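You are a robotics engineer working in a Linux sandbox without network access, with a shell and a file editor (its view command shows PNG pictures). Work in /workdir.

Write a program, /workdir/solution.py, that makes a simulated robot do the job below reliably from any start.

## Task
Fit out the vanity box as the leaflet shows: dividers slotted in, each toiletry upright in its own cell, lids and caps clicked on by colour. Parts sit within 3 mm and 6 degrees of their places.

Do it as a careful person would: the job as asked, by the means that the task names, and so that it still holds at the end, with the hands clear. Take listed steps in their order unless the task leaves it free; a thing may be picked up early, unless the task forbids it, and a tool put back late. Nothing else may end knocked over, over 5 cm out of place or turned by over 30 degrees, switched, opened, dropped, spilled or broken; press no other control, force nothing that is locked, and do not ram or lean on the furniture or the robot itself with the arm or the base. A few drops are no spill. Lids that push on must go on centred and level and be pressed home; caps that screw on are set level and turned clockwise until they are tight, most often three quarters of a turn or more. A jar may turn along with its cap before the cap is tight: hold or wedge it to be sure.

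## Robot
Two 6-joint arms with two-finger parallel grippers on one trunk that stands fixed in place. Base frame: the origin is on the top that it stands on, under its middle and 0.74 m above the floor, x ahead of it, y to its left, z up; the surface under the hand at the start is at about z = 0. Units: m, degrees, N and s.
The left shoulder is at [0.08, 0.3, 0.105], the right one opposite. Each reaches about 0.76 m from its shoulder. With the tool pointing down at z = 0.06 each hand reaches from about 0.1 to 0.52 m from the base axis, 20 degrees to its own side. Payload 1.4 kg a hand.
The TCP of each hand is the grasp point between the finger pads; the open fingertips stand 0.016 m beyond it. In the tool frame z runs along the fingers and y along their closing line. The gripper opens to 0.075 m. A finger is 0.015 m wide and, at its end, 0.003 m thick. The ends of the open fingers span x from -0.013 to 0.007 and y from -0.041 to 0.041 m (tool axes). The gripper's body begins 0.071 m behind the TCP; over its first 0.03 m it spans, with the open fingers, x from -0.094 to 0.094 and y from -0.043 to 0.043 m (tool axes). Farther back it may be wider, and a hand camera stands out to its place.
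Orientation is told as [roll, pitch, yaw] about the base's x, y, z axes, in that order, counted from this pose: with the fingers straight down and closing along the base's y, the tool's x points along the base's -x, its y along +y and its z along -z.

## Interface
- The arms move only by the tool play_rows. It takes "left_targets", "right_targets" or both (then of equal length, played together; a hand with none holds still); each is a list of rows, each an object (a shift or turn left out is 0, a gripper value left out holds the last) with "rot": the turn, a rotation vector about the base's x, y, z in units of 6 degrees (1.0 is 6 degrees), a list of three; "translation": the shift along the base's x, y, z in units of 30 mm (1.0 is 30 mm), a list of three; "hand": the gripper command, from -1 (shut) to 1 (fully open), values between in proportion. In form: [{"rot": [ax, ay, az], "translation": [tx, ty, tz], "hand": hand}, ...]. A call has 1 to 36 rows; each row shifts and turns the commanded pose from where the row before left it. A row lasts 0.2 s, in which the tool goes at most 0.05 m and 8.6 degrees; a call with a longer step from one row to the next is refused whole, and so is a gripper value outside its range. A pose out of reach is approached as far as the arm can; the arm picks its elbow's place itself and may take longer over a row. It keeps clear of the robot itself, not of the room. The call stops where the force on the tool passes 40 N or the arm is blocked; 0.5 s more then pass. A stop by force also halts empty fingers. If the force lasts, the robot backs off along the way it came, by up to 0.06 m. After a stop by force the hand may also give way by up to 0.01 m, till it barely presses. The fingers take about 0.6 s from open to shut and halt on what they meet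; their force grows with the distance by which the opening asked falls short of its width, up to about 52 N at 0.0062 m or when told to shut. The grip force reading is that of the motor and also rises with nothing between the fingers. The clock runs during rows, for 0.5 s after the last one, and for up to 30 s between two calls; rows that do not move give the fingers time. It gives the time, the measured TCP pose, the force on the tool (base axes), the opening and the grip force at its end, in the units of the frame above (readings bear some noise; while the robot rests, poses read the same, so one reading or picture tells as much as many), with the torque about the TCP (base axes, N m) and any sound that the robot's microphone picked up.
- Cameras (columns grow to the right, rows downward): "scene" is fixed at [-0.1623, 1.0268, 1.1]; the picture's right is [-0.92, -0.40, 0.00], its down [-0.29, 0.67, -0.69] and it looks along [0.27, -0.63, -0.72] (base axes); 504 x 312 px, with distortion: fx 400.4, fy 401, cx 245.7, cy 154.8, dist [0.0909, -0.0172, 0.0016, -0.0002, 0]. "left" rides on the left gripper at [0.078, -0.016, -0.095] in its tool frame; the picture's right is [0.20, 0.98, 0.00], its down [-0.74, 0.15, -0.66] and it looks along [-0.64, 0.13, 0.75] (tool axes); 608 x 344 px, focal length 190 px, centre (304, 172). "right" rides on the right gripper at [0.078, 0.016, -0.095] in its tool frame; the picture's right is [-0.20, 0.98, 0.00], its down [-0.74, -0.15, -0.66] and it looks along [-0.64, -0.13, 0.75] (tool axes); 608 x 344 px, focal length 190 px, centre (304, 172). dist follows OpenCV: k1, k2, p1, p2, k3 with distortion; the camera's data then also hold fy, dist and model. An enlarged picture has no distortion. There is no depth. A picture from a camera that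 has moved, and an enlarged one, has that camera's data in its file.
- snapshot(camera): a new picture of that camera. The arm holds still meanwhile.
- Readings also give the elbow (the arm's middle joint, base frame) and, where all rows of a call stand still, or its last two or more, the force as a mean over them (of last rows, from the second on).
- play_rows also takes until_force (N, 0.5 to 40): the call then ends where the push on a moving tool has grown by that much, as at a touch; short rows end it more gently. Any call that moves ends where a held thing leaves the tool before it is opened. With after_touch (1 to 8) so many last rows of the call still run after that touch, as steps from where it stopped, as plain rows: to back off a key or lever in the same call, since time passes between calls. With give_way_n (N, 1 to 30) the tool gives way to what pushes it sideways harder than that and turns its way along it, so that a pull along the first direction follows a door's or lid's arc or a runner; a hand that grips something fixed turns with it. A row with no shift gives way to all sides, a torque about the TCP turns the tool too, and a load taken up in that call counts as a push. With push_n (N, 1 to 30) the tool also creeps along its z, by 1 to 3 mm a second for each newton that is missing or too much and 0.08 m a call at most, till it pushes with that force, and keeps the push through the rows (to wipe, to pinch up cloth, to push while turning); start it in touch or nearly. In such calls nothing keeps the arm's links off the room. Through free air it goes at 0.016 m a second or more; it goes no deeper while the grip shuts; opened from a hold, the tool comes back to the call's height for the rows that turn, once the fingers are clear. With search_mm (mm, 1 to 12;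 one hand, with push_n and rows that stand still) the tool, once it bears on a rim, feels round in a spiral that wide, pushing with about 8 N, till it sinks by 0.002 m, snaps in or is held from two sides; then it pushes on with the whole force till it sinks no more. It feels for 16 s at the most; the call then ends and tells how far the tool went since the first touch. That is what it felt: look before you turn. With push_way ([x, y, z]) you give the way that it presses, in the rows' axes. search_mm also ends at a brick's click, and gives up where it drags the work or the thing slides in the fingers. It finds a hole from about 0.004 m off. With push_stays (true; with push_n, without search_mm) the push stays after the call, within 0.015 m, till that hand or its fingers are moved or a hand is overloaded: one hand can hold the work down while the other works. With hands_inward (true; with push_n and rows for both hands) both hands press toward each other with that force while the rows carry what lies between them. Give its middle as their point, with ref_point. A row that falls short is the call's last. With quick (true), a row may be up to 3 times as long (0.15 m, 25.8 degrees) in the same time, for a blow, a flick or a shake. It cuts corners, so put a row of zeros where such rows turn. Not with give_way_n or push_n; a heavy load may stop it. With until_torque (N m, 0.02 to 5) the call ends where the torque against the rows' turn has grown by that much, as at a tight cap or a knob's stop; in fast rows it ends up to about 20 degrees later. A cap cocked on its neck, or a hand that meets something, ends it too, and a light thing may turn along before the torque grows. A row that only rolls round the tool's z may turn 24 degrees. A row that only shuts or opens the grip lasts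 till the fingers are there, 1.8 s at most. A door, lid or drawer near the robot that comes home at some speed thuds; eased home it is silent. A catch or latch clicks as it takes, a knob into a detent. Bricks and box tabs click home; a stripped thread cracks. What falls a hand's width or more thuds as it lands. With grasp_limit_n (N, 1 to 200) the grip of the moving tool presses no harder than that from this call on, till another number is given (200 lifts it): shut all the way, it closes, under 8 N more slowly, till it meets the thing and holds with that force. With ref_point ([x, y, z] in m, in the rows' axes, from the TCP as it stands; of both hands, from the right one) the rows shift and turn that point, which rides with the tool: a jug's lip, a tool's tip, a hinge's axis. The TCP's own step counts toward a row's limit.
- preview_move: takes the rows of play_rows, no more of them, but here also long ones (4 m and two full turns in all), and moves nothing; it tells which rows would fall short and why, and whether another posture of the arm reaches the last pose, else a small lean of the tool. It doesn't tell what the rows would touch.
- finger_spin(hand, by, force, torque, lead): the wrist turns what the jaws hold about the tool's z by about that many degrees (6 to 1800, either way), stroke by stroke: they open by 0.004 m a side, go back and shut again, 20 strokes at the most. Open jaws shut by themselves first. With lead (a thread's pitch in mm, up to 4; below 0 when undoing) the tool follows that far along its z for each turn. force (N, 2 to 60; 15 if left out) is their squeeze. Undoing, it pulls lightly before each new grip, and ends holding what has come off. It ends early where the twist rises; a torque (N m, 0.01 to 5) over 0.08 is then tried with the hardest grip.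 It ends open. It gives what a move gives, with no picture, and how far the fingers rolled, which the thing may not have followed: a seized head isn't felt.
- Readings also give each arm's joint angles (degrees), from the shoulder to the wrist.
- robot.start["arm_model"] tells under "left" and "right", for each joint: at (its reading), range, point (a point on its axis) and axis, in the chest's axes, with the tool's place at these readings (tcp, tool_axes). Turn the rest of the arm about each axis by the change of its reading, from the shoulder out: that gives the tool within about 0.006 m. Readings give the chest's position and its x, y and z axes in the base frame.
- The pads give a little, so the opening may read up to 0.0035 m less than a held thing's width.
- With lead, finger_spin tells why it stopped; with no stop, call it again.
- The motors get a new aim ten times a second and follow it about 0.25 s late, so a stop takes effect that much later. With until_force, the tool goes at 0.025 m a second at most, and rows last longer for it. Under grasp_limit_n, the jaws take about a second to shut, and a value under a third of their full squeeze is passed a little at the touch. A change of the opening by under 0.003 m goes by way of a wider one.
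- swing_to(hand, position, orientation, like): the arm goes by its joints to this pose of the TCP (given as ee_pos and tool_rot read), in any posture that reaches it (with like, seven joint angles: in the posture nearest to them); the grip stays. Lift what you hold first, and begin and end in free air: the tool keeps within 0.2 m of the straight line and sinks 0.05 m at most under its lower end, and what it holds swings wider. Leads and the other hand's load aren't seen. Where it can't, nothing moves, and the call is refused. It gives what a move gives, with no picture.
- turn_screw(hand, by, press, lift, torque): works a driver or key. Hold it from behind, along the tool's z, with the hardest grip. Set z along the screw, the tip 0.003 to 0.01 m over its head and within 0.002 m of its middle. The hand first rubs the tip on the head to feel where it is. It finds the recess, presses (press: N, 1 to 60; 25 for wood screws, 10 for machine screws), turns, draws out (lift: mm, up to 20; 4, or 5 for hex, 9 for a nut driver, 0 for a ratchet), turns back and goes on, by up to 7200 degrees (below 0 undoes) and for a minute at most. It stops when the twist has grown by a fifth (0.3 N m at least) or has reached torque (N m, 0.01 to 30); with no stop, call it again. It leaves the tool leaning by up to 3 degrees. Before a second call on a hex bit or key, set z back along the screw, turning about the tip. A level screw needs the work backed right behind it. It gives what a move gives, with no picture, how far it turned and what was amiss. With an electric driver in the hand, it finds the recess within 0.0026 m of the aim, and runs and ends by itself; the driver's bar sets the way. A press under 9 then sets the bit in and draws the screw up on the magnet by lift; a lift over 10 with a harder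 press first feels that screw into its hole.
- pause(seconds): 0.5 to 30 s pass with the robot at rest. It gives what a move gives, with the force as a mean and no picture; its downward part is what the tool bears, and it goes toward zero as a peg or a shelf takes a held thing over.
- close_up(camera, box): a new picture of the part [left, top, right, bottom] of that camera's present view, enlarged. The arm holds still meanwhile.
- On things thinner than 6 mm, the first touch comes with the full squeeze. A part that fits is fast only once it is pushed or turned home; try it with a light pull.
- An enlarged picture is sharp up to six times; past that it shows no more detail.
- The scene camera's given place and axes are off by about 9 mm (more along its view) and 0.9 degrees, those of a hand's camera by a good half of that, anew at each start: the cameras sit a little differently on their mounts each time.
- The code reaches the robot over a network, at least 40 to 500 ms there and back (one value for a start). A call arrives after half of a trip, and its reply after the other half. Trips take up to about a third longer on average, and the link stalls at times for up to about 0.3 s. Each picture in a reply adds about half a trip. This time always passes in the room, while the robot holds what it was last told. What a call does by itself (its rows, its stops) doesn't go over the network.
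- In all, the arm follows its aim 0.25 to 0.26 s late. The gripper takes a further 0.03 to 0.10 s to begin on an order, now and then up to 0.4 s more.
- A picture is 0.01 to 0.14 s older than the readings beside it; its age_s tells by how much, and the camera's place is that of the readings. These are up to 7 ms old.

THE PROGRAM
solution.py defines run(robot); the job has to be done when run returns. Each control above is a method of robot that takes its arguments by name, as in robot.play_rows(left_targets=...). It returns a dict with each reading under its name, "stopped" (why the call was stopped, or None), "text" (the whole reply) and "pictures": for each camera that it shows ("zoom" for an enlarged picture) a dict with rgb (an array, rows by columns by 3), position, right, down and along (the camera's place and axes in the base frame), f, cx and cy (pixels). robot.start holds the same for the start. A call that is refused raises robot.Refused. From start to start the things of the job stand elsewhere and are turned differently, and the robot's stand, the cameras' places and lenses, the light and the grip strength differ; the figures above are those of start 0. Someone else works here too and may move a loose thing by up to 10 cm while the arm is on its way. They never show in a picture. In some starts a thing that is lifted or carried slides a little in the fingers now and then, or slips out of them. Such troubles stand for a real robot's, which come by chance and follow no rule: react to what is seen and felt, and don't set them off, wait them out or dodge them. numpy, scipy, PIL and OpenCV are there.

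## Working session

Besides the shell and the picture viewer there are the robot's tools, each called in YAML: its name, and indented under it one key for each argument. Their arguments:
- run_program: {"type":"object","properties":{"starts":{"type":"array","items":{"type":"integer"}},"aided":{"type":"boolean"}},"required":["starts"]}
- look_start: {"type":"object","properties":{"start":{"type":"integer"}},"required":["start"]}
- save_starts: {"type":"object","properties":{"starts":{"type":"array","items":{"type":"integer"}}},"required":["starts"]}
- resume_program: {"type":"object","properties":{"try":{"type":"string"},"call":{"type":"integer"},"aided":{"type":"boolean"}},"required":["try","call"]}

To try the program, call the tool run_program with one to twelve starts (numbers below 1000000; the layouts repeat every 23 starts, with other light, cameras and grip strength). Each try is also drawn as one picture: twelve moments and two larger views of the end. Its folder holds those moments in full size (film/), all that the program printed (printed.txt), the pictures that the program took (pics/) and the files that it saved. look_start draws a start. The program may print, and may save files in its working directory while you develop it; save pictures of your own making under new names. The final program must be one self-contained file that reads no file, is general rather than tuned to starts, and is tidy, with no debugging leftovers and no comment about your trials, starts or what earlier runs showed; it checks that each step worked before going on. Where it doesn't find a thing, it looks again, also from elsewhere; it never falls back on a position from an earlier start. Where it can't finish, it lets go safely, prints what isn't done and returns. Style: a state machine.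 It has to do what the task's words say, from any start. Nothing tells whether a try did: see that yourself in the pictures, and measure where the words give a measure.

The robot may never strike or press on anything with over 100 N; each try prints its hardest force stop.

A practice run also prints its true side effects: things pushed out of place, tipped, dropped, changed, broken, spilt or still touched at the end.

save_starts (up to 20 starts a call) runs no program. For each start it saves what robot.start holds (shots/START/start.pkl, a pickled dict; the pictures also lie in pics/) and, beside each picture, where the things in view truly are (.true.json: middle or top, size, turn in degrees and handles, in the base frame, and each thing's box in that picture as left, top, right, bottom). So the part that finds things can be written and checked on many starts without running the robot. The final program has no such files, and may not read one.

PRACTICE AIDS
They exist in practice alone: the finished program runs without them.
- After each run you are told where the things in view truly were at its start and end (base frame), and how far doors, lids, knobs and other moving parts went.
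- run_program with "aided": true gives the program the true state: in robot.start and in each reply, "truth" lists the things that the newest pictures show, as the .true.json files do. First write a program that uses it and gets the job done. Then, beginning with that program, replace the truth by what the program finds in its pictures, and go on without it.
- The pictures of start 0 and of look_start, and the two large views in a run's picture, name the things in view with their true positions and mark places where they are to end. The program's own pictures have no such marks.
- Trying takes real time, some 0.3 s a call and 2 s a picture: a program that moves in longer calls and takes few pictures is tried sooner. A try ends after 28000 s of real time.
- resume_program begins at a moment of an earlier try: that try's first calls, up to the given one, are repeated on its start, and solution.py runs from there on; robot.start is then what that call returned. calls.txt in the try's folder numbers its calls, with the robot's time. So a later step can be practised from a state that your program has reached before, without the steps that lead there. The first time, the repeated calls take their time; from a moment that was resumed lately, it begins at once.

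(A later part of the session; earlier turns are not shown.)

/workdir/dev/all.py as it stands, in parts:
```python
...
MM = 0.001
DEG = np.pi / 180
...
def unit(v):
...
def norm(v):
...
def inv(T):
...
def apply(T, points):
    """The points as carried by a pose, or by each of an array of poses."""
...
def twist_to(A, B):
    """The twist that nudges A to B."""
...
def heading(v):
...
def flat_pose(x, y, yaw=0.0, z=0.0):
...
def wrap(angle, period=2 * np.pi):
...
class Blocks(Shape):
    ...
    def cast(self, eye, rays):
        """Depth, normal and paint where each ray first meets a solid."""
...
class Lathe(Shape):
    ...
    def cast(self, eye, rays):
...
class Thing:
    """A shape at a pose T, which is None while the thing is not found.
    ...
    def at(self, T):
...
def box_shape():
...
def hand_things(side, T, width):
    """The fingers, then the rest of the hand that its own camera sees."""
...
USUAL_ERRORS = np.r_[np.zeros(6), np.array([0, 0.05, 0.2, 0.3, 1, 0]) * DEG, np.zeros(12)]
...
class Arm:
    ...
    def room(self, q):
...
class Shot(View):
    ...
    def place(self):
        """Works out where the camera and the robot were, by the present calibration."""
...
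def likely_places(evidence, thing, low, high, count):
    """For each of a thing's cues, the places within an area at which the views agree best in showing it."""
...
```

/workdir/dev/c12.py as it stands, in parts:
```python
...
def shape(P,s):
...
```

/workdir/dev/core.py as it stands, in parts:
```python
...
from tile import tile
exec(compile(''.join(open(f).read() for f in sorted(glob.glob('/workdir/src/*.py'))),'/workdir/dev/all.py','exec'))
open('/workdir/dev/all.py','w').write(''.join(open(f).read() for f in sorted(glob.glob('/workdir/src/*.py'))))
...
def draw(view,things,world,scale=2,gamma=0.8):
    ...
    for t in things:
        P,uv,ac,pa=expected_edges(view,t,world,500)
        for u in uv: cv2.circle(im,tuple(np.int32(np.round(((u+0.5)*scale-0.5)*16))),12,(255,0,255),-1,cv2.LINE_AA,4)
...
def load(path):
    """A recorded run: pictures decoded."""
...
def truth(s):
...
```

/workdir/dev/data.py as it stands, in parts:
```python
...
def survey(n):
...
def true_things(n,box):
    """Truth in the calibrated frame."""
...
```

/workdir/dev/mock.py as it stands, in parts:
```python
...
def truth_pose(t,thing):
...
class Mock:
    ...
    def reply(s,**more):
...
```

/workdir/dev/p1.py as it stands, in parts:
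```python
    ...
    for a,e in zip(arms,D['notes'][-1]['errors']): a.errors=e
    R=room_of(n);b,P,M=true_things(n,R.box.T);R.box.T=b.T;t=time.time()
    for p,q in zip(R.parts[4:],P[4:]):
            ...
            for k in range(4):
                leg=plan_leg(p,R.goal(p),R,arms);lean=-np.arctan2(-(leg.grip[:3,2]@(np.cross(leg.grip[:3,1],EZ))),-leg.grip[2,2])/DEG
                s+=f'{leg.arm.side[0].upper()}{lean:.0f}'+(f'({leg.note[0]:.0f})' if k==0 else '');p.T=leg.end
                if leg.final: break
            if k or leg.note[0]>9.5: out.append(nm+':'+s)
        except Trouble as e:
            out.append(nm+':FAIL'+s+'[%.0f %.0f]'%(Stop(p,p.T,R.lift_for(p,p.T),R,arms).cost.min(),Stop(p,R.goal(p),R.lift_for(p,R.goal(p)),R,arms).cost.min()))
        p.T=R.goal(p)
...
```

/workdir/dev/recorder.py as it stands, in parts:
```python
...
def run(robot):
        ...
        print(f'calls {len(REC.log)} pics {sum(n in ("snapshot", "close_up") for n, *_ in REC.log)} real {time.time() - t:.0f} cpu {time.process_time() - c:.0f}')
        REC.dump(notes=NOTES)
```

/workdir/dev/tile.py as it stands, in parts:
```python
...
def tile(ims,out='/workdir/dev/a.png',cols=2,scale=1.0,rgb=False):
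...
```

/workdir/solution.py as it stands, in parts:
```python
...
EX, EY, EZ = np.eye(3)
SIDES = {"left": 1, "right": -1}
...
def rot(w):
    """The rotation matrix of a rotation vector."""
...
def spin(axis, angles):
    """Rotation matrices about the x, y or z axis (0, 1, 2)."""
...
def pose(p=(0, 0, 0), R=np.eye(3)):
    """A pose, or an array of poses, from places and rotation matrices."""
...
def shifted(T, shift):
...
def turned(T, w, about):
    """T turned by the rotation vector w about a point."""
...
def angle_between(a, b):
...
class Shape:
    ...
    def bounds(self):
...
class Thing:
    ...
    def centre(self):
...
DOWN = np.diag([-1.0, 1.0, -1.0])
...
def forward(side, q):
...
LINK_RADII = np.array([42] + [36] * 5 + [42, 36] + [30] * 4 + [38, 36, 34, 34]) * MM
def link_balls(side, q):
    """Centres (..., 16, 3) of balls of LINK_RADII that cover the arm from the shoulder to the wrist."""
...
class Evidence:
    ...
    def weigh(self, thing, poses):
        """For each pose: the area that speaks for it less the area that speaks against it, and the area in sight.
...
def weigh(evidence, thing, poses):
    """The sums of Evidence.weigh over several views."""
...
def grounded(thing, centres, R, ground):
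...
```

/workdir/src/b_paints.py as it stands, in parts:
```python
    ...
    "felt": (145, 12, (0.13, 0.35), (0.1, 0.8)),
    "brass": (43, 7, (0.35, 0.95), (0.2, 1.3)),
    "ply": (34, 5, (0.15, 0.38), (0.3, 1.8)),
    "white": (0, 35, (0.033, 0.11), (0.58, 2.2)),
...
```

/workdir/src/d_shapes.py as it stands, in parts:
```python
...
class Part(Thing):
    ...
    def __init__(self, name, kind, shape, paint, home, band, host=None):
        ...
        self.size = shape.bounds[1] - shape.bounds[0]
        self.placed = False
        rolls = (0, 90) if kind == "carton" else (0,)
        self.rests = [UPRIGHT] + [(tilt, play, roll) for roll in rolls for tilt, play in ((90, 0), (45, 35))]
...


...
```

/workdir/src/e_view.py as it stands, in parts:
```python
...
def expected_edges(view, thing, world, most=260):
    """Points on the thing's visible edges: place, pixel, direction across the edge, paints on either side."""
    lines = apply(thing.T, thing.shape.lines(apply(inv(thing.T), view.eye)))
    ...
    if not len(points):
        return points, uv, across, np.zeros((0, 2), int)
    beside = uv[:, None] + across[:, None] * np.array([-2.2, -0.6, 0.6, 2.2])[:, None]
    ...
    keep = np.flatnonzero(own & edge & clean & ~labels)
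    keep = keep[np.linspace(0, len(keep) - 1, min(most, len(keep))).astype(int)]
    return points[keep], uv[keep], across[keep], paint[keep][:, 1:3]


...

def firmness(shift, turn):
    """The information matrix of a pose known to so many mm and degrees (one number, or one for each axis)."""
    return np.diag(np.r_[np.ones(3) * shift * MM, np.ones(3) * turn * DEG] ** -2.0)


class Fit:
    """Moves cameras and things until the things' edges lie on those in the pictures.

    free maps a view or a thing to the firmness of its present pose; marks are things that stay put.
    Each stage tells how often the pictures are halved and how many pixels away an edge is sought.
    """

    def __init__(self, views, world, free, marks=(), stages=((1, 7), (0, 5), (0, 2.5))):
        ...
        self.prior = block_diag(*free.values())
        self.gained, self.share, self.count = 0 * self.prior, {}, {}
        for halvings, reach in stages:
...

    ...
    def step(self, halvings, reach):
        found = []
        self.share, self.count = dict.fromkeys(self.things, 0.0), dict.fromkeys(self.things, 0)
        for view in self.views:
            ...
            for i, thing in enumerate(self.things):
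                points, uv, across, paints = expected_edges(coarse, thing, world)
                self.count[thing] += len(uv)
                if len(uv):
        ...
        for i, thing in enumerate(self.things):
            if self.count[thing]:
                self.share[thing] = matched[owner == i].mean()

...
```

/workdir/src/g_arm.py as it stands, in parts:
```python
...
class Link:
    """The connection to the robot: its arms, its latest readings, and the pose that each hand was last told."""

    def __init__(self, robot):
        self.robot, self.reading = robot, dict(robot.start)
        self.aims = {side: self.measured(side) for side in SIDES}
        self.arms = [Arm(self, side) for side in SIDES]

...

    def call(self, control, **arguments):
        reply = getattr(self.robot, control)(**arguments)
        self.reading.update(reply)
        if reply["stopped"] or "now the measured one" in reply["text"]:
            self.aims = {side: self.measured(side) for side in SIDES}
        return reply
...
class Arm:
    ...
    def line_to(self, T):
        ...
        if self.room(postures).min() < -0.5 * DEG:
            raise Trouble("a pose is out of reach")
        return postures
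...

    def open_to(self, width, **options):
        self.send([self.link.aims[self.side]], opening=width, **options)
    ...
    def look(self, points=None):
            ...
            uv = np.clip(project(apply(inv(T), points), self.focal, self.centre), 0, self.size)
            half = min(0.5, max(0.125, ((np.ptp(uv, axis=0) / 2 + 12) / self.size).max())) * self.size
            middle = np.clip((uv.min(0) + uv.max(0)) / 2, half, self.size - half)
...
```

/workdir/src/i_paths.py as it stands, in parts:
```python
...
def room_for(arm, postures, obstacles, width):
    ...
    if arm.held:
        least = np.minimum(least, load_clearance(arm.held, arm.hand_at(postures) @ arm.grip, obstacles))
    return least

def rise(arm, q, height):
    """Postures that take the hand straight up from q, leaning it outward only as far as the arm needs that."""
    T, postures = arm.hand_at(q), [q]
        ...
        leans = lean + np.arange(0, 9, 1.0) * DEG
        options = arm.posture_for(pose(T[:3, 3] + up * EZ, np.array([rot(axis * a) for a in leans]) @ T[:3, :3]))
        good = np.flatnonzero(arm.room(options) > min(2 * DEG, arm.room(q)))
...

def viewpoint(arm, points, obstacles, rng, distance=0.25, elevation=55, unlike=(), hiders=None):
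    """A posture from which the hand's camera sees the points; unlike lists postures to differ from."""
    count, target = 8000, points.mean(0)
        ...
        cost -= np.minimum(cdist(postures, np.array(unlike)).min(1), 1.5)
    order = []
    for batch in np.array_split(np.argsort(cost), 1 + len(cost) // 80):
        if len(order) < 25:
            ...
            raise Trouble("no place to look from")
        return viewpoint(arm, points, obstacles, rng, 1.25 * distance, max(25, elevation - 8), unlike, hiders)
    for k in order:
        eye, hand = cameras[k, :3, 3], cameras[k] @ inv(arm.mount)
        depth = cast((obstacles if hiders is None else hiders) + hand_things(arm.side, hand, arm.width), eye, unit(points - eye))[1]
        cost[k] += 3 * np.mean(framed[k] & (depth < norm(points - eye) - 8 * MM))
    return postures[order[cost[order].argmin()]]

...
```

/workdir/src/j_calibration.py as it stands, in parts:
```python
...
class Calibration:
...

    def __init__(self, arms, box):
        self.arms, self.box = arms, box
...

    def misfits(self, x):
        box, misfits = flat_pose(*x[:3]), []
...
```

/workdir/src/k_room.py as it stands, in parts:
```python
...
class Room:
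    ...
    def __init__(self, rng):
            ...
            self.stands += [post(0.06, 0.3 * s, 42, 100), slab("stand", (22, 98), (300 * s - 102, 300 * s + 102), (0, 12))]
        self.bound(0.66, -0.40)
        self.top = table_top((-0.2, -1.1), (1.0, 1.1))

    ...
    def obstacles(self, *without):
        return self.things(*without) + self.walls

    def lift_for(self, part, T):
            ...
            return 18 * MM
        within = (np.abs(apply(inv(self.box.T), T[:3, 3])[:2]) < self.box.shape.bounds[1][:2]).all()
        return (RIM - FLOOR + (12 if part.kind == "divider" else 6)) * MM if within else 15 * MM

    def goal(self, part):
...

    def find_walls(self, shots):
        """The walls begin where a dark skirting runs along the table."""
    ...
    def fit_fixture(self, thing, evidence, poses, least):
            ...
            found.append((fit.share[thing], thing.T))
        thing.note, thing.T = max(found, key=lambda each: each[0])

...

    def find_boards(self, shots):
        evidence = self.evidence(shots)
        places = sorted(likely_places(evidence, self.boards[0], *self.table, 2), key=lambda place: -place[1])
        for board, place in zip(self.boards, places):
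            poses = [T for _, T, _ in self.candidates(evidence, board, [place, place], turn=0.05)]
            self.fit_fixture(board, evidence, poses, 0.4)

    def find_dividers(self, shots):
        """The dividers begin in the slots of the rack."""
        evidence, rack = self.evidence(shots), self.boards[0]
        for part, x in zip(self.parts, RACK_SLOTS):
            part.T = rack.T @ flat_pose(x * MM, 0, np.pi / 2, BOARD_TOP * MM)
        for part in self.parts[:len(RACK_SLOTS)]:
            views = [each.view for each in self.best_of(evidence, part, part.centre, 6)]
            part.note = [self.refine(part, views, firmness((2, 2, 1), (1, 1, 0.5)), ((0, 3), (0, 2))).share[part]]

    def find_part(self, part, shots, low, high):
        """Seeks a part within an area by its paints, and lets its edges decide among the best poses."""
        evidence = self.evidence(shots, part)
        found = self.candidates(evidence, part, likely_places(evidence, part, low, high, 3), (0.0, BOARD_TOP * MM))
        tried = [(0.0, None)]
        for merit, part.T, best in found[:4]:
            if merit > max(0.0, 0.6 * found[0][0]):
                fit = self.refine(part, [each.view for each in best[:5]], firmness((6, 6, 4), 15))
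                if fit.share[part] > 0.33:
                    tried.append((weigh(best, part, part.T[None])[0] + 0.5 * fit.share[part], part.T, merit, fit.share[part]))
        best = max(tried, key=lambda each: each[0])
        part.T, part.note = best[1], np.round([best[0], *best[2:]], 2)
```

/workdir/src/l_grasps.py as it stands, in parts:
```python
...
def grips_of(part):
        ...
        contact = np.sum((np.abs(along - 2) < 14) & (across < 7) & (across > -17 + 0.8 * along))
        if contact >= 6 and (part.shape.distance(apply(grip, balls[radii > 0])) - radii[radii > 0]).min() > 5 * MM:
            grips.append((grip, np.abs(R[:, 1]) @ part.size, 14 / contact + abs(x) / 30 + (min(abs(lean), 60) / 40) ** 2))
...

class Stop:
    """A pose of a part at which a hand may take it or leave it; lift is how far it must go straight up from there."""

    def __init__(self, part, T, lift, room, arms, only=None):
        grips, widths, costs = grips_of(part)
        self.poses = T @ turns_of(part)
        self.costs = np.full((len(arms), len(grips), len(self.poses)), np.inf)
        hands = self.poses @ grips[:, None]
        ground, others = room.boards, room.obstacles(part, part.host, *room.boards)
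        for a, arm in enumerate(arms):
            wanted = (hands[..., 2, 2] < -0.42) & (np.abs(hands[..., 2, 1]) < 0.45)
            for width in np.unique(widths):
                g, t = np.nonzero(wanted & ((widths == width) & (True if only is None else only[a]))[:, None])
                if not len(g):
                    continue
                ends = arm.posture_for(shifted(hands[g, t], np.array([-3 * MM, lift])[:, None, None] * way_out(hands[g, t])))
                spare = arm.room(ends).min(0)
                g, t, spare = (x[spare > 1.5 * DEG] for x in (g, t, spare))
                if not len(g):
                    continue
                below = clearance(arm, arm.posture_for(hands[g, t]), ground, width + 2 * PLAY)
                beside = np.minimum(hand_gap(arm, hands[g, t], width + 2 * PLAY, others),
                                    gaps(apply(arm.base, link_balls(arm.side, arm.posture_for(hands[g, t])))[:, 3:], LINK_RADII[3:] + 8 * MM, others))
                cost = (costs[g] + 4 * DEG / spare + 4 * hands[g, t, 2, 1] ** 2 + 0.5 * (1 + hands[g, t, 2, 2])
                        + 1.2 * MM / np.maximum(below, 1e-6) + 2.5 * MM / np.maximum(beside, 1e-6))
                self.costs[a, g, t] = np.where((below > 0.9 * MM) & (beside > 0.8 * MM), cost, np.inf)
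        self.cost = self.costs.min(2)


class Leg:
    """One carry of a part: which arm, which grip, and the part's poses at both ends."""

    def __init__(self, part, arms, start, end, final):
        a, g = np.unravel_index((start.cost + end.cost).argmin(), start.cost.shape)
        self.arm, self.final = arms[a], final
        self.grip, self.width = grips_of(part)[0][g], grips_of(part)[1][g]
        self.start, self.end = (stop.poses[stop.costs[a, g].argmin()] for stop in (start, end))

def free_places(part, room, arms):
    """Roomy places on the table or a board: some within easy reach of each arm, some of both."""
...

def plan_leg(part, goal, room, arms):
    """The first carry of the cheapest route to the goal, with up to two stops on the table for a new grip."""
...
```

View /workdir/dev/a.png

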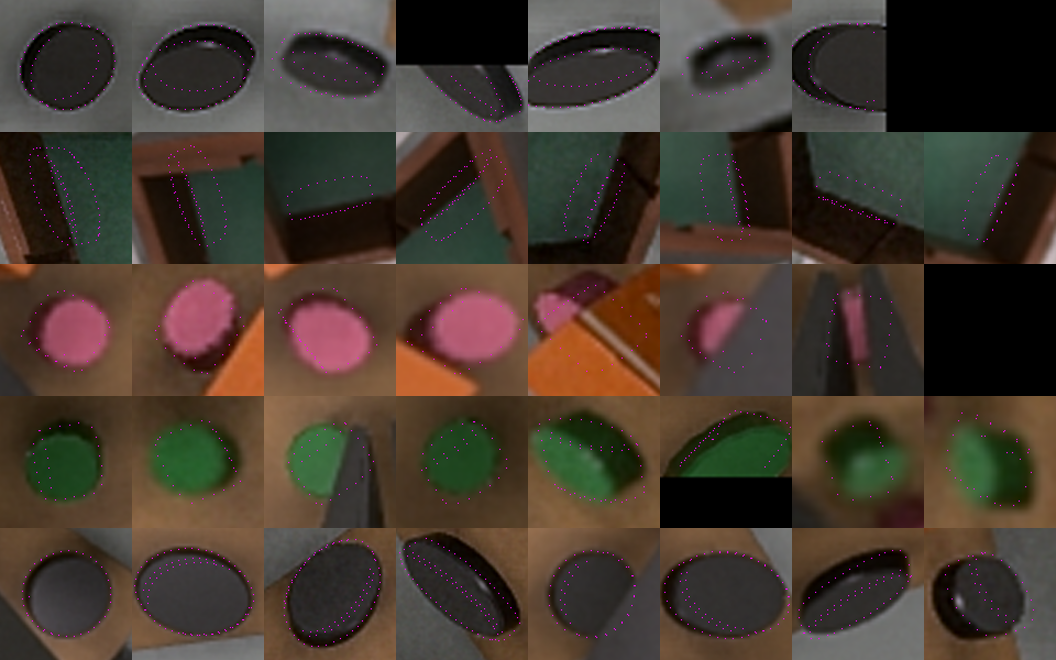

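```bash
cd /workdir; python3 - <<'E'
def sub(p,a,b):
    s=open(p).read();assert a in s,(p,a[:60]);open(p,'w').write(s.replace(a,b))
def cut(p,a,b,new):
    s=open(p).read();i=s.index(a);j=s.index(b,i) if b else len(s);open(p,'w').write(s[:i]+new+s[j:])
open('/workdir/dev/edit.py','w').write('''def sub(p,a,b):
    p='/workdir/src/'+p;s=open(p).read();assert s.count(a)==1,(p,s.count(a),a[:60]);open(p,'w').write(s.replace(a,b))
def cut(p,a,b,new):
    p='/workdir/src/'+p;s=open(p).read();i=s.index(a);j=s.index(b,i) if b else len(s);open(p,'w').write(s[:i]+new+s[j:])
''')
p='src/j_calibration.py'
cut(p,'    def __init__(self, arms, box):','    def misfits','''    def __init__(self, arms, room):
        self.arms, self.room, self.box = arms, room, room.box
        self.sightings, self.mounts = {arm: [] for arm in arms}, {arm: [] for arm in arms}

    def add_fingers(self, shot):
        arm = shot.arm
        own = View(shot.rgb, shot.f, shot.centre, arm.given_mount, shot.white)
        hand = hand_things(arm.side, np.eye(4), shot.stance[arm][1])
        fit = Fit([own], hand, {own: firmness(5, 0.5)}, hand[:2], ((1, 7), (1, 5), (0, 5), (0, 2.5)))
        self.mounts[arm].append((min(fit.share.values()), twist_to(arm.given_mount, own.T), fit.gained + fit.prior))

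    def box_poses(self, shot, rough):
        """Where the box may be for a view: where it is known to be, then where its colours put it."""
        if self.box.T is not None:
            yield self.box.T
        if rough:
            evidence = self.room.evidence([shot], self.box)
            places = likely_places(evidence, self.box, (0.12, -0.4), (0.55, 0.4), 2)
            for _, T, _ in self.room.candidates(evidence, self.box, places)[:1]:
                yield from (T @ flat_pose(0, 0, quarter * np.pi / 2) for quarter in (0, 1))

    def add_box(self, shot):
        """Fits a camera's pose to the box and, if that works, learns from it."""
        rough, camera, found = len(self.sightings[shot.arm]) < 5, shot.T, [(0.45, None)]
        for T in self.box_poses(shot, rough):
            if self.box.T is not None and np.cos(heading(T[:, 0]) - heading(self.box.T[:, 0])) < 0:
                T = T @ flat_pose(0, 0, np.pi)
            box = self.box.at(T)
            for stages in ((((2, 6), (1, 7), (1, 4)),) if rough else ()) + (((0, 5), (0, 2.5), (0, 2.5)),):
                fit = Fit([shot], [box] + self.room.stands, {shot: firmness(20, 4) if rough else firmness(6, 1.2)}, [box], stages)
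            if fit.count[box] > 80:
                found.append((fit.share[box], (T, shot.T, fit.doubt(shot))))
            shot.T = camera
            if T is self.box.T and fit.share[box] > 0.6:
                break
        best = max(found, key=lambda each: each[0])[1]
        shot.note = np.round(max(f[0] for f in found), 2)  # dev
        if best:
            T, camera, doubt = best
            turn = np.kron(np.eye(2), T[:3, :3])
            doubt = turn.T @ doubt @ turn + np.linalg.inv(firmness(0.8, 0.12))
            self.sightings[shot.arm].append((shot.stance[shot.arm][0], inv(T) @ camera, root_of(np.linalg.inv(doubt))))
            if self.box.T is None:
                self.box.T = T
            self.solve()

''')
p='src/e_view.py'
sub(p,'''def firmness(shift, turn):
    """The information matrix of a pose known to so many mm and degrees (one number, or one for each axis)."""
    return np.diag(np.r_[np.ones(3) * shift * MM, np.ones(3) * turn * DEG] ** -2.0)''','''def firmness(shift, turn, frame=np.eye(4)):
    """The information matrix of a pose known to so many mm and degrees (one number, or one for each axis of a frame)."""
    axes = np.kron(np.eye(2), frame[:3, :3])
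    return axes @ np.diag(np.r_[np.ones(3) * shift * MM, np.ones(3) * turn * DEG] ** -2.0) @ axes.T''')
sub(p,'''    """Points on the thing's visible edges: place, pixel, direction across the edge, paints on either side."""''','''    """Points on the thing's visible edges: place, pixel, direction across, paints on either side; and the edges' length."""''')
sub(p,"return points, uv, across, np.zeros((0, 2), int)","return points, uv, across, np.zeros((0, 2), int), 0.0")
sub(p,'''    keep = keep[np.linspace(0, len(keep) - 1, min(most, len(keep))).astype(int)]
    return points[keep], uv[keep], across[keep], paint[keep][:, 1:3]''','''    length, keep = gap * len(keep), keep[np.linspace(0, len(keep) - 1, min(most, len(keep))).astype(int)]
    return points[keep], uv[keep], across[keep], paint[keep][:, 1:3], length''')
sub(p,"self.gained, self.share, self.count = 0 * self.prior, {}, {}","self.gained, self.share, self.length = 0 * self.prior, {}, {}")
sub(p,"self.share, self.count = dict.fromkeys(self.things, 0.0), dict.fromkeys(self.things, 0)","self.share, self.length = dict.fromkeys(self.things, 0.0), dict.fromkeys(self.things, 0.0)")
sub(p,'''                points, uv, across, paints = expected_edges(coarse, thing, world)
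                self.count[thing] += len(uv)''','''                points, uv, across, paints, length = expected_edges(coarse, thing, world)
                self.length[thing] += length''')
sub(p,"if self.count[thing]:","if self.length[thing]:")
sub(p,'''    Each stage tells how often the pictures are halved and how many pixels away an edge is sought.
''','''    Each stage tells how often the pictures are halved and how many pixels away an edge is sought.
    For each thing, length then tells how many pixels of edge should show, and share how much of that does.
''')
sub('src/j_calibration.py',"fit.count[box] > 80","fit.length[box] > 200")
sub('dev/core.py',"P,uv,ac,pa=expected","P,uv,ac,pa,_=expected")
sub('src/k_room.py','''    def find_walls(self''','''    def find_front(self, shots):
        """Turns the box so that its brass plate is at the front; tells whether the views leave no doubt of that."""
        plate = np.array([(x, -95.5, z) for x in range(-27, 28, 3) for z in (19, 22, 25, 28, 31)]) * MM
        poses, weights = [self.box.T @ flat_pose(0, 0, yaw) for yaw in (0, np.pi)], np.zeros(2)
        for shot, (k, T) in itertools.product(shots, enumerate(poses)):
            points = apply(T, plate)
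            to, uv = points - shot.eye, shot.project(points)
            seen = shot.inside(uv) & (cast(shot.hiders + self.things(), shot.eye, unit(to))[1] > norm(to) - 3 * MM)
            size = np.clip(unit(to) @ T[:3, 1] * shot.f / norm(to) / 400, 0, 1) ** 2
            weights[k] += np.mean(seen * size * (sample(shot.map("brass"), uv[:, None])[:, 0] - 0.2))
        self.box.T = poses[weights.argmax()]
        self.box.note = weights  # dev
        return np.ptp(weights) > 0.25

    def find_walls(self''')
E
cat > dev/c27.py <<'E'
from data import *
from mock import truth_pose
import time
for n in map(int,sys.argv[1:]):
    V,box,arms=survey(n);R=Room(np.random.default_rng(0));cal=Calibration(list(arms.values()),R);t=time.time();mine={a:[] for a in arms.values()}
    for a in arms.values(): a.errors=USUAL_ERRORS.copy()
    for v in V:
        v.place();a=v.arm
        if len(mine[a])<6: mine[a].append(v);a.white=table_colour(mine[a]);v.balance(a.white);cal.add_fingers(v)
        cal.add_box(v)
    for v in V: v.place();v.balance(v.arm.white)
    R.find_front(V);b=Thing('b',box_shape());T=truth_pose(next(t for t in truth(n) if t['name']=='vanity box'),b)
    print(n,f'{time.time()-t:.0f}s',[sum(v.note<=.45 for v in V[k:k+6]) for k in (0,12)],sum(v.note<=.45 for v in V),((R.box.T-T)[:2,3]/MM).round(),round(wrap(heading(R.box.T[:,0])-heading(T[:,0]))/DEG,1),R.box.note.round(2),flush=True)
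E
cd dev; export OMP_NUM_THREADS=1; (timeout 550 python3 c27.py 0 1 2 3 4 5 6 7 8 9 10 11 > o1.txt 2>&1 &  timeout 550 python3 c27.py 12 13 14 15 16 17 18 19 20 21 22 > o2.txt 2>&1; wait); cat o1.txt o2.txt
```

```text
0 9s [np.int64(0), np.int64(0)] 5 [-1.  5.] 0.3 [-0.07  0.55]
1 9s [np.int64(0), np.int64(0)] 5 [-2.  2.] -179.6 [-0.14  0.  ]
2 9s [np.int64(0), np.int64(0)] 6 [ 6. -2.] 179.0 [ 0.   -0.07]
3 8s [np.int64(0), np.int64(0)] 5 [-6. -5.] -0.7 [-0.18  0.  ]
4 8s [np.int64(0), np.int64(0)] 6 [-2.  1.] 0.4 [0.96 0.  ]
5 7s [np.int64(0), np.int64(0)] 6 [-14.  -4.] -0.8 [-0.01 -0.19]
6 8s [np.int64(0), np.int64(0)] 7 [-4.  6.] 0.3 [ 0.34 -0.21]
7 7s [np.int64(0), np.int64(0)] 6 [12.  3.] -0.3 [0.03 0.15]
8 8s [np.int64(0), np.int64(0)] 7 [-4.  4.] 0.9 [0.45 0.  ]
9 8s [np.int64(0), np.int64(0)] 5 [-5. -2.] 179.0 [-0.08 -0.  ]
10 9s [np.int64(0), np.int64(0)] 2 [13. -8.] -1.7 [-0.16  0.69]
11 8s [np.int64(0), np.int64(0)] 6 [-1.  2.] -0.1 [-0.18  0.81]
12 8s [np.int64(0), np.int64(0)] 5 [-2. 10.] 1.2 [0.75 0.04]
13 9s [np.int64(0), np.int64(0)] 3 [-7.  1.] -0.8 [0.   0.25]
14 9s [np.int64(0), np.int64(0)] 6 [ 3. -9.] -1.2 [0.17 0.07]
15 9s [np.int64(0), np.int64(0)] 4 [-10.  -8.] -1.7 [-0.13  1.52]
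16 9s [np.int64(0), np.int64(0)] 3 [-12.   2.] -179.6 [-0.  -0.1]
17 8s [np.int64(0), np.int64(0)] 5 [-10.  -2.] -0.4 [-0.34 -0.01]
18 7s [np.int64(0), np.int64(0)] 5 [-7. -2.] -0.5 [ 0.32 -0.06]
19 9s [np.int64(0), np.int64(0)] 4 [10. -1.] 179.1 [-0.17 -0.03]
20 8s [np.int64(0), np.int64(0)] 2 [-5.  3.] 179.9 [-0.  -0.1]
21 7s [np.int64(0), np.int64(0)] 8 [12.  0.] -0.1 [ 0.08 -0.16]
22 8s [np.int64(0), np.int64(0)] 5 [ 1. -5.] -0.3 [-0.01  0.26]
```

```bash
cd /workdir/dev; rm -f a.png; cat > c28.py <<'E'
from data import *
ims=[]
for n in map(int,sys.argv[1:]):
    V,box,arms=survey(n);b,P,M=true_things(n,box)
    from mock import truth_pose
    T0=M@truth_pose(next(t for t in truth(n) if t['name']=='vanity box'),b)
    for yaw in (0,np.pi):
        T=T0@flat_pose(0,0,yaw);c=apply(T,np.array([0,-.0955,.025]))
        sc=[unit(c-v.eye)@T[:3,1]/norm(c-v.eye)*v.inside(v.project(c))*(cast(v.hiders,v.eye,unit(c-v.eye)[None])[1][0]>norm(c-v.eye)) for v in V]
        for k in np.argsort(sc)[::-1][:3]:
            v=V[k];g=np.stack(np.meshgrid(np.linspace(-50,50,150),[-95.5],np.linspace(50,-4,81),indexing='ij'),-1)[:,0].transpose(1,0,2)*MM
            im=np.uint8(np.clip(sample(v.rgb,v.project(apply(T,g)))/v.white*200,0,255));cv2.putText(im,f'{n} {sc[k]:.1f}',(0,10),0,.35,(255,255,255));ims.append(im)
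tile(ims,cols=6,rgb=True)
E
OMP_NUM_THREADS=1 python3 c28.py 1 2 9 16 19 20 3 17
```

```text
(no output)
```

View /workdir/dev/a.png

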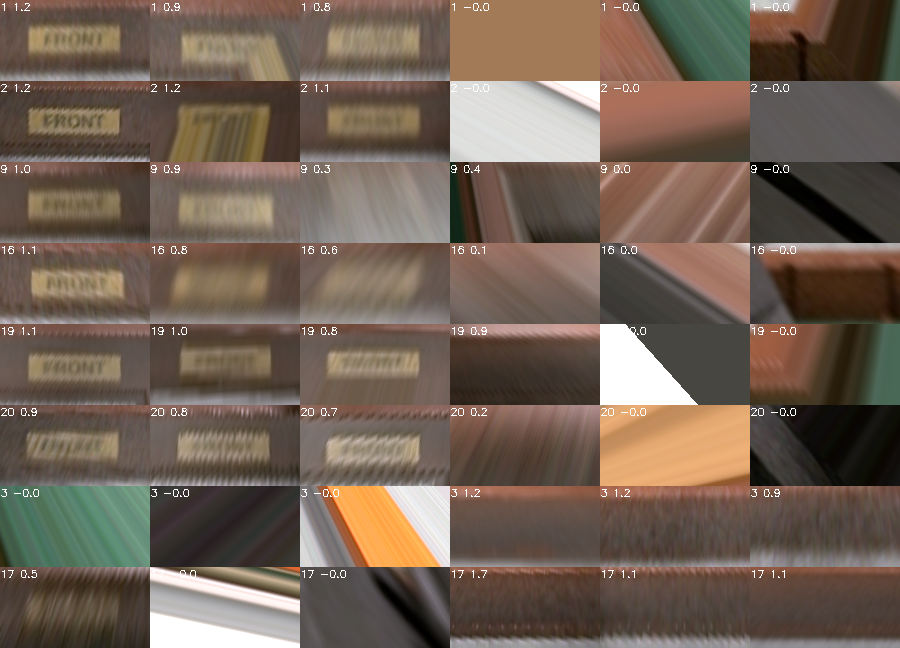

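```bash
cd /workdir/dev; python3 - <<'E'
from edit import *
cut('k_room.py','    def find_front','    def find_walls','''    def find_front(self, shots):
        """Turns the box so that the wall with the yellow plate is its front; tells whether the views leave no doubt."""
        wall = np.array([(x, -95.5, z) for x in range(-48, 49, 3) for z in (20, 23, 27, 30)]) * MM
        plate, beside = np.abs(wall[:, 0]) < 26 * MM, np.abs(wall[:, 0]) > 35 * MM
        poses, weights = [self.box.T @ flat_pose(0, 0, yaw) for yaw in (0, np.pi)], np.zeros(2)
        for shot, (k, T) in itertools.product(shots, enumerate(poses)):
            points = apply(T, wall)
            to, uv = points - shot.eye, shot.project(points)
            seen = shot.inside(uv) & (cast(shot.hiders + self.things(), shot.eye, unit(to))[1] > norm(to) - 3 * MM)
            if seen.mean() > 0.7:
                yellow = sample(shot.soft, uv[:, None])[:, 0] / shot.white @ [0, 1, -0.7] + 0.02
                contrast = np.median(yellow[plate & seen]) / max(np.median(yellow[beside & seen]), 0.02)
                size = np.clip(np.mean(unit(to) @ T[:3, 1] * shot.f / norm(to)) / 200, 0, 1) ** 2
                weights[k] += size * np.clip((contrast - 1.45) / 0.4, -1, 1)
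        self.box.T = poses[weights.argmax()]
        self.box.note = weights  # dev
        return np.ptp(weights) > 1.2

''')
sub('b_paints.py','''    "brass": (43, 7, (0.35, 0.95), (0.2, 1.3)),\n''','')
E
cat > c29.py <<'E'
from data import *
from mock import truth_pose
o=[]
for n in map(int,sys.argv[1:]):
    V,box,arms=survey(n);R=Room(np.random.default_rng(0));R.box.T=box
    R.find_front(V);b=Thing('b',box_shape());T=truth_pose(next(t for t in truth(n) if t['name']=='vanity box'),b)
    o.append(f'{n}:{wrap(heading(R.box.T[:,0])-heading(T[:,0]))/DEG:.0f}{R.box.note.round(1)}')
print(' '.join(o))
E
export OMP_NUM_THREADS=1; (timeout 550 python3 c29.py 0 1 2 3 4 5 6 7 8 9 10 11 > o1.txt 2>&1 &  timeout 550 python3 c29.py 12 13 14 15 16 17 18 19 20 21 22 > o2.txt 2>&1; wait); cat o1.txt o2.txt
cat > c30.py <<'E'
from data import *
for n in (10,):
    V,box,arms=survey(n);R=Room(np.random.default_rng(0));R.box.T=box;R.find_walls(V);R.find_leaflet(V);R.find_boards(V);print([(b.note,b.T is None) for b in R.boards],likely_places(R.evidence(V,*R.boards), R.boards[0], *R.table, 3),R.leaflet.note,R.table)
    print([t['centre'] for t in truth(n) if 'div' in t['name']])
E
python3 c30.py
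```

```text
0:0[ 2.1 -3.9] 1:0[1.4 0. ] 2:-1[2.9 0. ] 3:-1[-2.9  0. ] 4:0[3.6 0. ] 5:-1[-3.4 -0.1] 6:-180[3.3 1.5] 7:-0[-4.9  0.9] 8:1[3.4 0. ] 9:-1[-0.   0.7] 10:-2[ 3.  -2.8] 11:-0[-2.5 -3.9]
12:1[-2.8  2. ] 13:-1[3.1 0. ] 14:-1[ 0.4 -1. ] 15:-2[-2.3  5.6] 16:0[ 1. -0.] 17:-1[-0.  -5.2] 18:-0[-2.4 -3.6] 19:-1[-0.8  1.5] 20:-0[ 0.5 -0. ] 21:-0[-2.9  0.8] 22:-0[ 1.8 -0.2]
[(0.4, True), (np.float64(0.7289305227426833), False)] [array([ 0.405, -0.125]), array([ 0.196, -0.23 ]), array([0.431, 0.425])] 0.9892244402912325 (array([-0.04 , -0.492]), array([0.75 , 0.708]))
[[0.208, 0.479, 0.025], [0.308, 0.485, 0.025], [0.258, 0.482, 0.025], [0.358, 0.488, 0.025]]
```

```bash
cd /workdir/dev; rm -f a.png; python3 - <<'E'
from edit import *
cut('k_room.py','    def find_boards','    def find_dividers','''    def find_boards(self, shots):
        """The rack is to the left of the box, the plain board to its right."""
        evidence, (low, high), y = self.evidence(shots, *self.boards), self.table, self.box.T[1, 3]
        for board, area in zip(self.boards, (((low[0], y), high), (low, (high[0], y)))):
            places = likely_places(evidence, board, *area, 1)
            self.fit_fixture(board, evidence, [T for _, T, _ in self.candidates(evidence, board, places * 2, turn=0.05)], 0.4)

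''')
E
OMP_NUM_THREADS=1 python3 c28.py 6 11 18 14 0; python3 c30.py
```

```text
[(np.float64(0.4326046006074172), False), (np.float64(0.723546525479469), False)] [array([ 0.405, -0.125]), array([ 0.196, -0.23 ]), array([0.431, 0.425])] 0.9892244402912325 (array([-0.04 , -0.492]), array([0.75 , 0.708]))
[[0.208, 0.479, 0.025], [0.308, 0.485, 0.025], [0.258, 0.482, 0.025], [0.358, 0.488, 0.025]]
```

View /workdir/dev/a.png

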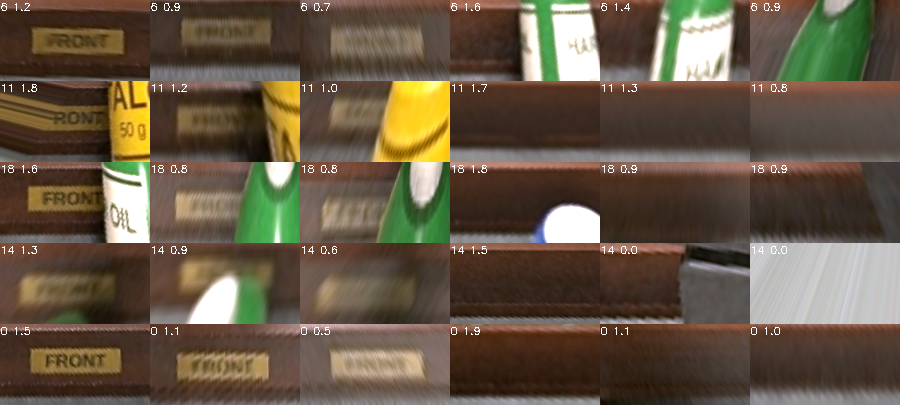

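```bash
cd /workdir/dev; python3 - <<'E'
from edit import *
sub('k_room.py',"if seen.mean() > 0.7:","if min(seen[plate].mean(), seen[beside].mean()) > 0.3:")
E
sed -i 's/R=Room(np.random.default_rng(0));R.box.T=box$/R=room_of(n)/' c29.py
export OMP_NUM_THREADS=1; (timeout 550 python3 c29.py 0 1 2 3 4 5 6 7 8 9 10 11 > o1.txt 2>&1 &  timeout 550 python3 c29.py 12 13 14 15 16 17 18 19 20 21 22 > o2.txt 2>&1; wait); cat o1.txt o2.txt
cat > c31.py <<'E'
from core import *
import json
D=pickle.load(open('/workdir/runs/009_start9/log.pkl','rb'));print(type(D),len(D))
E
sed -n 1,12p ../runs/015_start12/calls.txt | cut -c1-150; python3 - <<'E'
from core import *
D=load('015_start12');r=D['log'][1][2];print({k:v for k,v in r.items() if k not in('pictures','text')}.keys());print(r['text'][:700]);print(r['pictures'].keys())
E
```

```text
0:0[ 2.1 -4.3] 1:0[1.4 0. ] 2:-1[2.9 0. ] 3:-1[-2.9  0. ] 4:0[5.4 0. ] 5:-1[-3.4 -0.1] 6:0[-1.   2.5] 7:-0[-4.9  0.9] 8:1[3.3 0. ] 9:-1[-0.1  0.7] 10:-2[ 3.  -2.8] 11:-0[ 1.  -4.9]
12:1[-3.5  2. ] 13:-1[3.1 0. ] 14:-1[ 0.4 -1. ] 15:-2[-2.3  3.6] 16:0[ 1. -0.] 17:-1[-0.  -5.6] 18:-0[ 0.4 -3.6] 19:-1[-0.8  1.5] 20:-0[ 0.5 -0. ] 21:-0[-2.9  0.8] 22:-0[ 1.8 -0.2]
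1 0.9 s swing_to
2 4.3 s play_rows
3 5.5 s swing_to
4 10.8 s play_rows
5 13.8 s play_rows
6 14.2 s snapshot
7 19.2 s play_rows
8 19.6 s snapshot
9 26.2 s play_rows
10 26.6 s snapshot
11 32.2 s play_rows
12 32.5 s snapshot
dict_keys(['stopped', 't', 'left_ee_pos', 'left_tool_rot', 'left_ft_force', 'left_wrist_torque', 'left_width', 'left_grip_force', 'left_joint angles', 'left_elbow', 'right_ee_pos', 'right_tool_rot', 'right_ft_force', 'right_wrist_torque', 'right_width', 'right_grip_force', 'right_joint angles', 'right_elbow', "left joints allow a turn about the tool's z of", 'chest position', 'chest axes'])
t: 4.3
left_ee_pos: [0.2146, 0.2969, 0.2274]
left_tool_rot: [-0.9, -36.3, -0.1]
left_ft_force: [1.1, -0.5, 4.2]
left_wrist_torque: [0.03, 0.05, 0.0]
left_width: 0.0749
left_grip_force: 0.1
left_joint angles: [0.2, -42.2, 0.0, 110.4, 75.5, 89.2, 0.1]
left_elbow: [-0.0969, 0.301, 0.3009]
right_ee_pos: [0.3953, -0.2947, 0.1247]
right_tool_rot: [0.6, 1.7, -0.1]
right_ft_force: [0.6, 0.2, -1.4]
right_wrist_torque: [0.0, 0.02, 0.02]
right_width: 0.0749
right_grip_force: 0.1
right_joint angles: [0.5, 25.8, 0.0, 73.1, 82.7, 89.4, 0.6]
right_elbow: [0.195, -0.2991, 0.3429]
left joints allow a turn about the tool's z of: [150.0, -150.0]
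chest position: [0.0001, -0.0, 0.1051]
chest axes: [[1.0, 0.0, 0.
dict_keys([])
```

```bash
cd /workdir/dev; python3 - <<'E'
from edit import *
import re
# ---- arm: hold instead of grip
for f in ('g_arm.py','i_paths.py'):
    p='/workdir/src/'+f;s=open(p).read();s=s.replace('self.grip','self.hold').replace('arm.grip','arm.hold');open(p,'w').write(s)
sub('g_arm.py','max(0.125, ','max(0.1, ')
sub('g_arm.py','''    def open_to(self, width, **options):''','''    def swing_up(self):
        """Lifts the hand a little by its joints, after which its aim is known."""
        T = forward(self.side, rise(self, self.motors, 0.02)[-1])
        angles = Rotation.from_matrix(T[:3, :3] @ DOWN).as_euler("xyz", degrees=True)
        self.link.call("swing_to", hand=self.side, position=T[:3, 3].tolist(), orientation=angles.tolist())
        self.link.aims[self.side] = T

    def open_to(self, width, **options):''')
sub('g_arm.py','''        self.reading.update(reply)
''','''        self.reading.update(reply)
        self.clicks += "click" in reply["text"]
''')
sub('g_arm.py','''        self.robot, self.reading = robot, dict(robot.start)
''','''        self.robot, self.reading, self.clicks = robot, dict(robot.start), 0
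''')
sub('g_arm.py','''    """The connection to the robot: its arms, its latest readings, and the pose that each hand was last told."""''','''    """The connection to the robot: its arms, its latest readings, the clicks heard, and the pose each hand was last told."""''')
sub('i_paths.py','''def rise(arm, q, height):
    """Postures that take the hand straight up from q, leaning it outward only as far as the arm needs that."""''','''def rise(arm, q, height, way=EZ):
    """Postures 10 mm apart that take the hand straight up from q, leaning it outward only as far as the arm needs that."""''')
sub('i_paths.py',"pose(T[:3, 3] + up * EZ,","pose(T[:3, 3] + up * way,")
sub('i_paths.py','''def viewpoint(arm, points, obstacles, rng, distance=0.25, elevation=55, unlike=(), hiders=None):
    """A posture from which the hand's camera sees the points; unlike lists postures to differ from."""''','''def viewpoint(arm, points, obstacles, hiders, rng, distance=0.25, elevation=55, unlike=(), facing=()):
    """A posture from which the hand's camera sees the points, and what is amiss with it as a cost.

    unlike lists postures to differ from, facing the directions from which the points are best seen.
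    """''')
sub('i_paths.py','''    order = []
    for batch''','''    if len(facing):
        cost += 2 * (1 - (unit(cameras[:, :3, 3] - target) @ np.transpose(facing)).max(1))
    order = []
    for batch''')
sub('i_paths.py',"return viewpoint(arm, points, obstacles, rng, 1.25 * distance, max(25, elevation - 8), unlike, hiders)","return viewpoint(arm, points, obstacles, hiders, rng, 1.25 * distance, max(25, elevation - 8), unlike, facing)")
sub('i_paths.py',"cast((obstacles if hiders is None else hiders) + hand","cast(hiders + hand")
sub('i_paths.py',"    return postures[order[cost[order].argmin()]]","    return postures[order[cost[order].argmin()]], cost[order].min()")
sub('e_view.py','''class Fit:''','''def stages_for(view, thing, error):
    """The stages of a fit that begins up to so many mm off."""
    pixels = error * MM * view.f / norm(thing.centre - view.eye)
    halvings = int(np.clip(np.ceil(np.log2(pixels / 6)), 0, 3))
    return [(halvings, 7)] + [(h, 5) for h in range(halvings, -1, -1)] + [(0, 2.5)]


class Fit:''')
sub('d_shapes.py','''        self.placed = False
''','''        self.cover, self.placed, self.attempts = None, False, 0
        if host:
            host.cover = self
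''')
# ---- room
sub('k_room.py','''        within = (np.abs(apply(inv(self.box.T), T[:3, 3])[:2]) < self.box.shape.bounds[1][:2]).all()
        return (RIM - FLOOR + (12 if part.kind == "divider" else 6)) * MM if within else 15 * MM
''','''        return (RIM - FLOOR + (12 if part.kind == "divider" else 6)) * MM if self.in_box(T[:3, 3]) else 15 * MM

    def in_box(self, point):
        return (np.abs(apply(inv(self.box.T), point)[:2]) < self.box.shape.bounds[1][:2]).all()

    def move_box(self, T, *without):
        """Puts the box, and what is in it, at a new pose."""
        move = T @ inv(self.box.T)
        for part in self.parts:
            if part.T is not None and part not in without and self.in_box(part.centre):
                part.T = move @ part.T
        self.box.T = T

    def ground(self, part):
        """Lowers or lifts a part outside the box onto the table or board that it must be resting on."""
        foot = part.corners[part.corners[:, 2].argmin()]
        edge = min(np.max(np.abs(apply(inv(board.T), foot)[:2]) - board.shape.bounds[1][:2]) for board in self.boards)
        levels = np.array([0.0] * int(edge > -8 * MM) + [BOARD_TOP * MM] * int(edge < 8 * MM))
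        step = levels[np.abs(levels - foot[2]).argmin()] - foot[2]
        if step > -12 * MM and not self.in_box(part.centre):
            part.T = shifted(part.T, step * EZ)
''')
cut('k_room.py','    def find_dividers',None,'''    def find_dividers(self, shots):
        """The dividers begin in the slots of the rack."""
        evidence, rack = self.evidence(shots), self.boards[0]
        for part, x in zip(self.parts, RACK_SLOTS):
            part.T = rack.T @ flat_pose(x * MM, 0, np.pi / 2, BOARD_TOP * MM)
        for part in self.parts[:len(RACK_SLOTS)]:
            views = [each.view for each in self.best_of(evidence, part, part.centre, 6)]
            self.refine(part, views, firmness((2, 2, 1), (1, 1, 0.5)), ((0, 3), (0, 2)))

    def find_part(self, part, shots, low, high, level=BOARD_TOP):
        """Seeks a part within an area, up to some level in mm, by its paints; its edges decide among the best poses."""
        evidence = self.evidence(shots, part)
        found = self.candidates(evidence, part, likely_places(evidence, part, low, high, 3), (0.0, level * MM))
        tried = [(0.0, None)]
        for merit, part.T, best in found[:4]:
            if merit > max(0.0, 0.6 * found[0][0]):
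                fit = self.refine(part, [each.view for each in best[:5]], firmness((6, 6, 4), 15))
                merit = weigh(best, part, part.T[None])[0]
                if fit.share[part] > 0.3 and merit > 0:
                    tried.append((merit + 0.5 * fit.share[part], part.T))
        part.note, part.T = max(tried, key=lambda each: each[0])  # dev
        part.T = max(tried, key=lambda each: each[0])[1]
        if part.T is not None:
            self.ground(part)

    def recognise(self, part, shot):
        """The pose at which a close view shows a part near where it was last seen, or None."""
        evidence, foot = self.evidence([shot], part), part.corners[:, 2].min()
        poses = [(weigh(evidence, part, part.T[None])[0], part.T, 8)]
        if part.kind != "divider" or not self.stands_upright(part):
            found = self.candidates(evidence, part, [part.centre[:2]], (foot - 8 * MM, foot + 5 * MM))
            poses += [(merit, T, 3) for merit, T, _ in found if merit > found[0][0] - 0.25]
        tried = []
        for _, T, error in poses:
            trial = part.at(T)
            fit = Fit([shot], self.things(part) + [trial], {trial: firmness(8, 2 if part.kind == "divider" else 10)}, (),
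                      stages_for(shot, trial, error))
            tried.append((fit.share[trial], fit.length[trial], weigh(evidence, part, trial.T[None])[0], trial.T))
        longest = max(length for _, length, _, _ in tried) + 1
        share, _, merit, T = max(tried, key=lambda each: (each[0] - 0.3) * each[1] / longest + 0.7 * each[2])
        say("recognise", [f"{s:.2f}/{n:.0f}/{m:.2f}/t{angle_between(T[:3, 2], EZ) / DEG:.0f}" for s, n, m, T in tried])  # dev
        return T if share > 0.35 and merit > -0.05 else None

    def stands_upright(self, part):
        return part.T[2, 2] > np.cos(12 * DEG)

    def register(self, shot, *without):
        """Fits a camera's pose to the box; tells whether that worked."""
        camera = shot.T
        fit = Fit([shot], self.things(*without), {shot: firmness(8, 1.5)}, [self.box], stages_for(shot, self.box, 8))
        say("register", f"{fit.share[self.box]:.2f}/{fit.length[self.box]:.0f}", (twist_to(camera, shot.T) * U6).round(1))  # dev
        if fit.share[self.box] < 0.45 or fit.length[self.box] < 200:
            shot.T = camera
            return False
        return True
''')
sub('k_room.py','''        thing.note, thing.T = max(found, key=lambda each: each[0])''','''        thing.T = max(found, key=lambda each: each[0])[1]''')
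sub('k_room.py','''        return self.things(*without) + self.walls
''','''        """The things, the walls, and the spaces in which something not yet found may stand."""
        unknown = [self.any_leaflet] * (self.leaflet.T is None) + [self.any_part] * self.unsure
        return self.things(*without) + self.walls + unknown
''')
sub('k_room.py','''        self.bound(0.66, -0.40)
''','''        self.any_leaflet = slab("leaflet", (470, 900), (-900, 900), (0, 900))
        self.any_part, self.unsure = slab("part", (-100, 800), (-900, 900), (-900, 120)), True
        self.bound(0.66, -0.40)
''')
# ---- planner: explicit grips, the held grip, tilted release
cut('l_grasps.py','class Stop:','def free_places','''class Stop:
    """A pose of a part at which a hand may take it or leave it, and what that costs each arm with each grip."""

    def __init__(self, part, T, room, arms, grips):
        self.poses, lift = T @ turns_of(part), room.lift_for(part, T)
        self.costs = np.full((len(arms), len(grips[0]), len(self.poses)), np.inf)
        hands = self.poses @ grips[0][:, None]
        ground = room.boards * (part.kind != "cover" or abs(T[2, 2]) < 0.5)
        others = room.obstacles(part, part.host, part.cover, *room.boards)
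        wanted = (hands[..., 2, 2] < -0.42) & (np.abs(hands[..., 2, 1]) < 0.45)
        for (a, arm), width in itertools.product(enumerate(arms), np.unique(grips[1])):
            g, t = np.nonzero(wanted & (grips[1] == width)[:, None])
            ends = shifted(hands[g, t], np.array([-3 * MM, lift])[:, None, None] * way_out(hands[g, t]))
            spare = arm.room(arm.posture_for(ends)).min(0)
            g, t, spare = (x[spare > 1.5 * DEG] for x in (g, t, spare))
            if len(g):
                postures, opening = arm.posture_for(hands[g, t]), width + 2 * PLAY
                below = clearance(arm, postures, ground, opening)
                links = gaps(apply(arm.base, link_balls(arm.side, postures))[:, 3:], LINK_RADII[3:] + 8 * MM, others)
                beside = np.minimum(hand_gap(arm, hands[g, t], opening, others), links)
                cost = (grips[2][g] + 4 * DEG / spare + 4 * hands[g, t, 2, 1] ** 2 + 0.5 * (1 + hands[g, t, 2, 2])
                        + 1.2 * MM / np.maximum(below, 1e-6) + 2.5 * MM / np.maximum(beside, 1e-6))
                self.costs[a, g, t] = np.where((below > 0.9 * MM) & (beside > 0.8 * MM), cost, np.inf)
        self.cost = self.costs.min(2)


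class Leg:
    """One carry of a part: which arm, which grip, and the part's poses at both ends."""

    def __init__(self, arms, grips, start, end, final):
        a, g = np.unravel_index((start.cost + end.cost).argmin(), start.cost.shape)
        self.arm, self.final, self.grip, self.width = arms[a], final, grips[0][g], grips[1][g]
        self.start, self.end = (stop.poses[stop.costs[a, g].argmin()] for stop in (start, end))


''')
cut('l_grasps.py','def plan_leg',None,'''def plan_leg(part, room, arms):
    """The first carry of the cheapest route to a part's place, with up to two stops on the table for a new grip.

    If an arm holds the part already, the route begins with that grip.
    """
    def link(a, b):
        return (a.cost + b.cost).min() + LEG_COST

    def stop_on(place, R, above=0.0):
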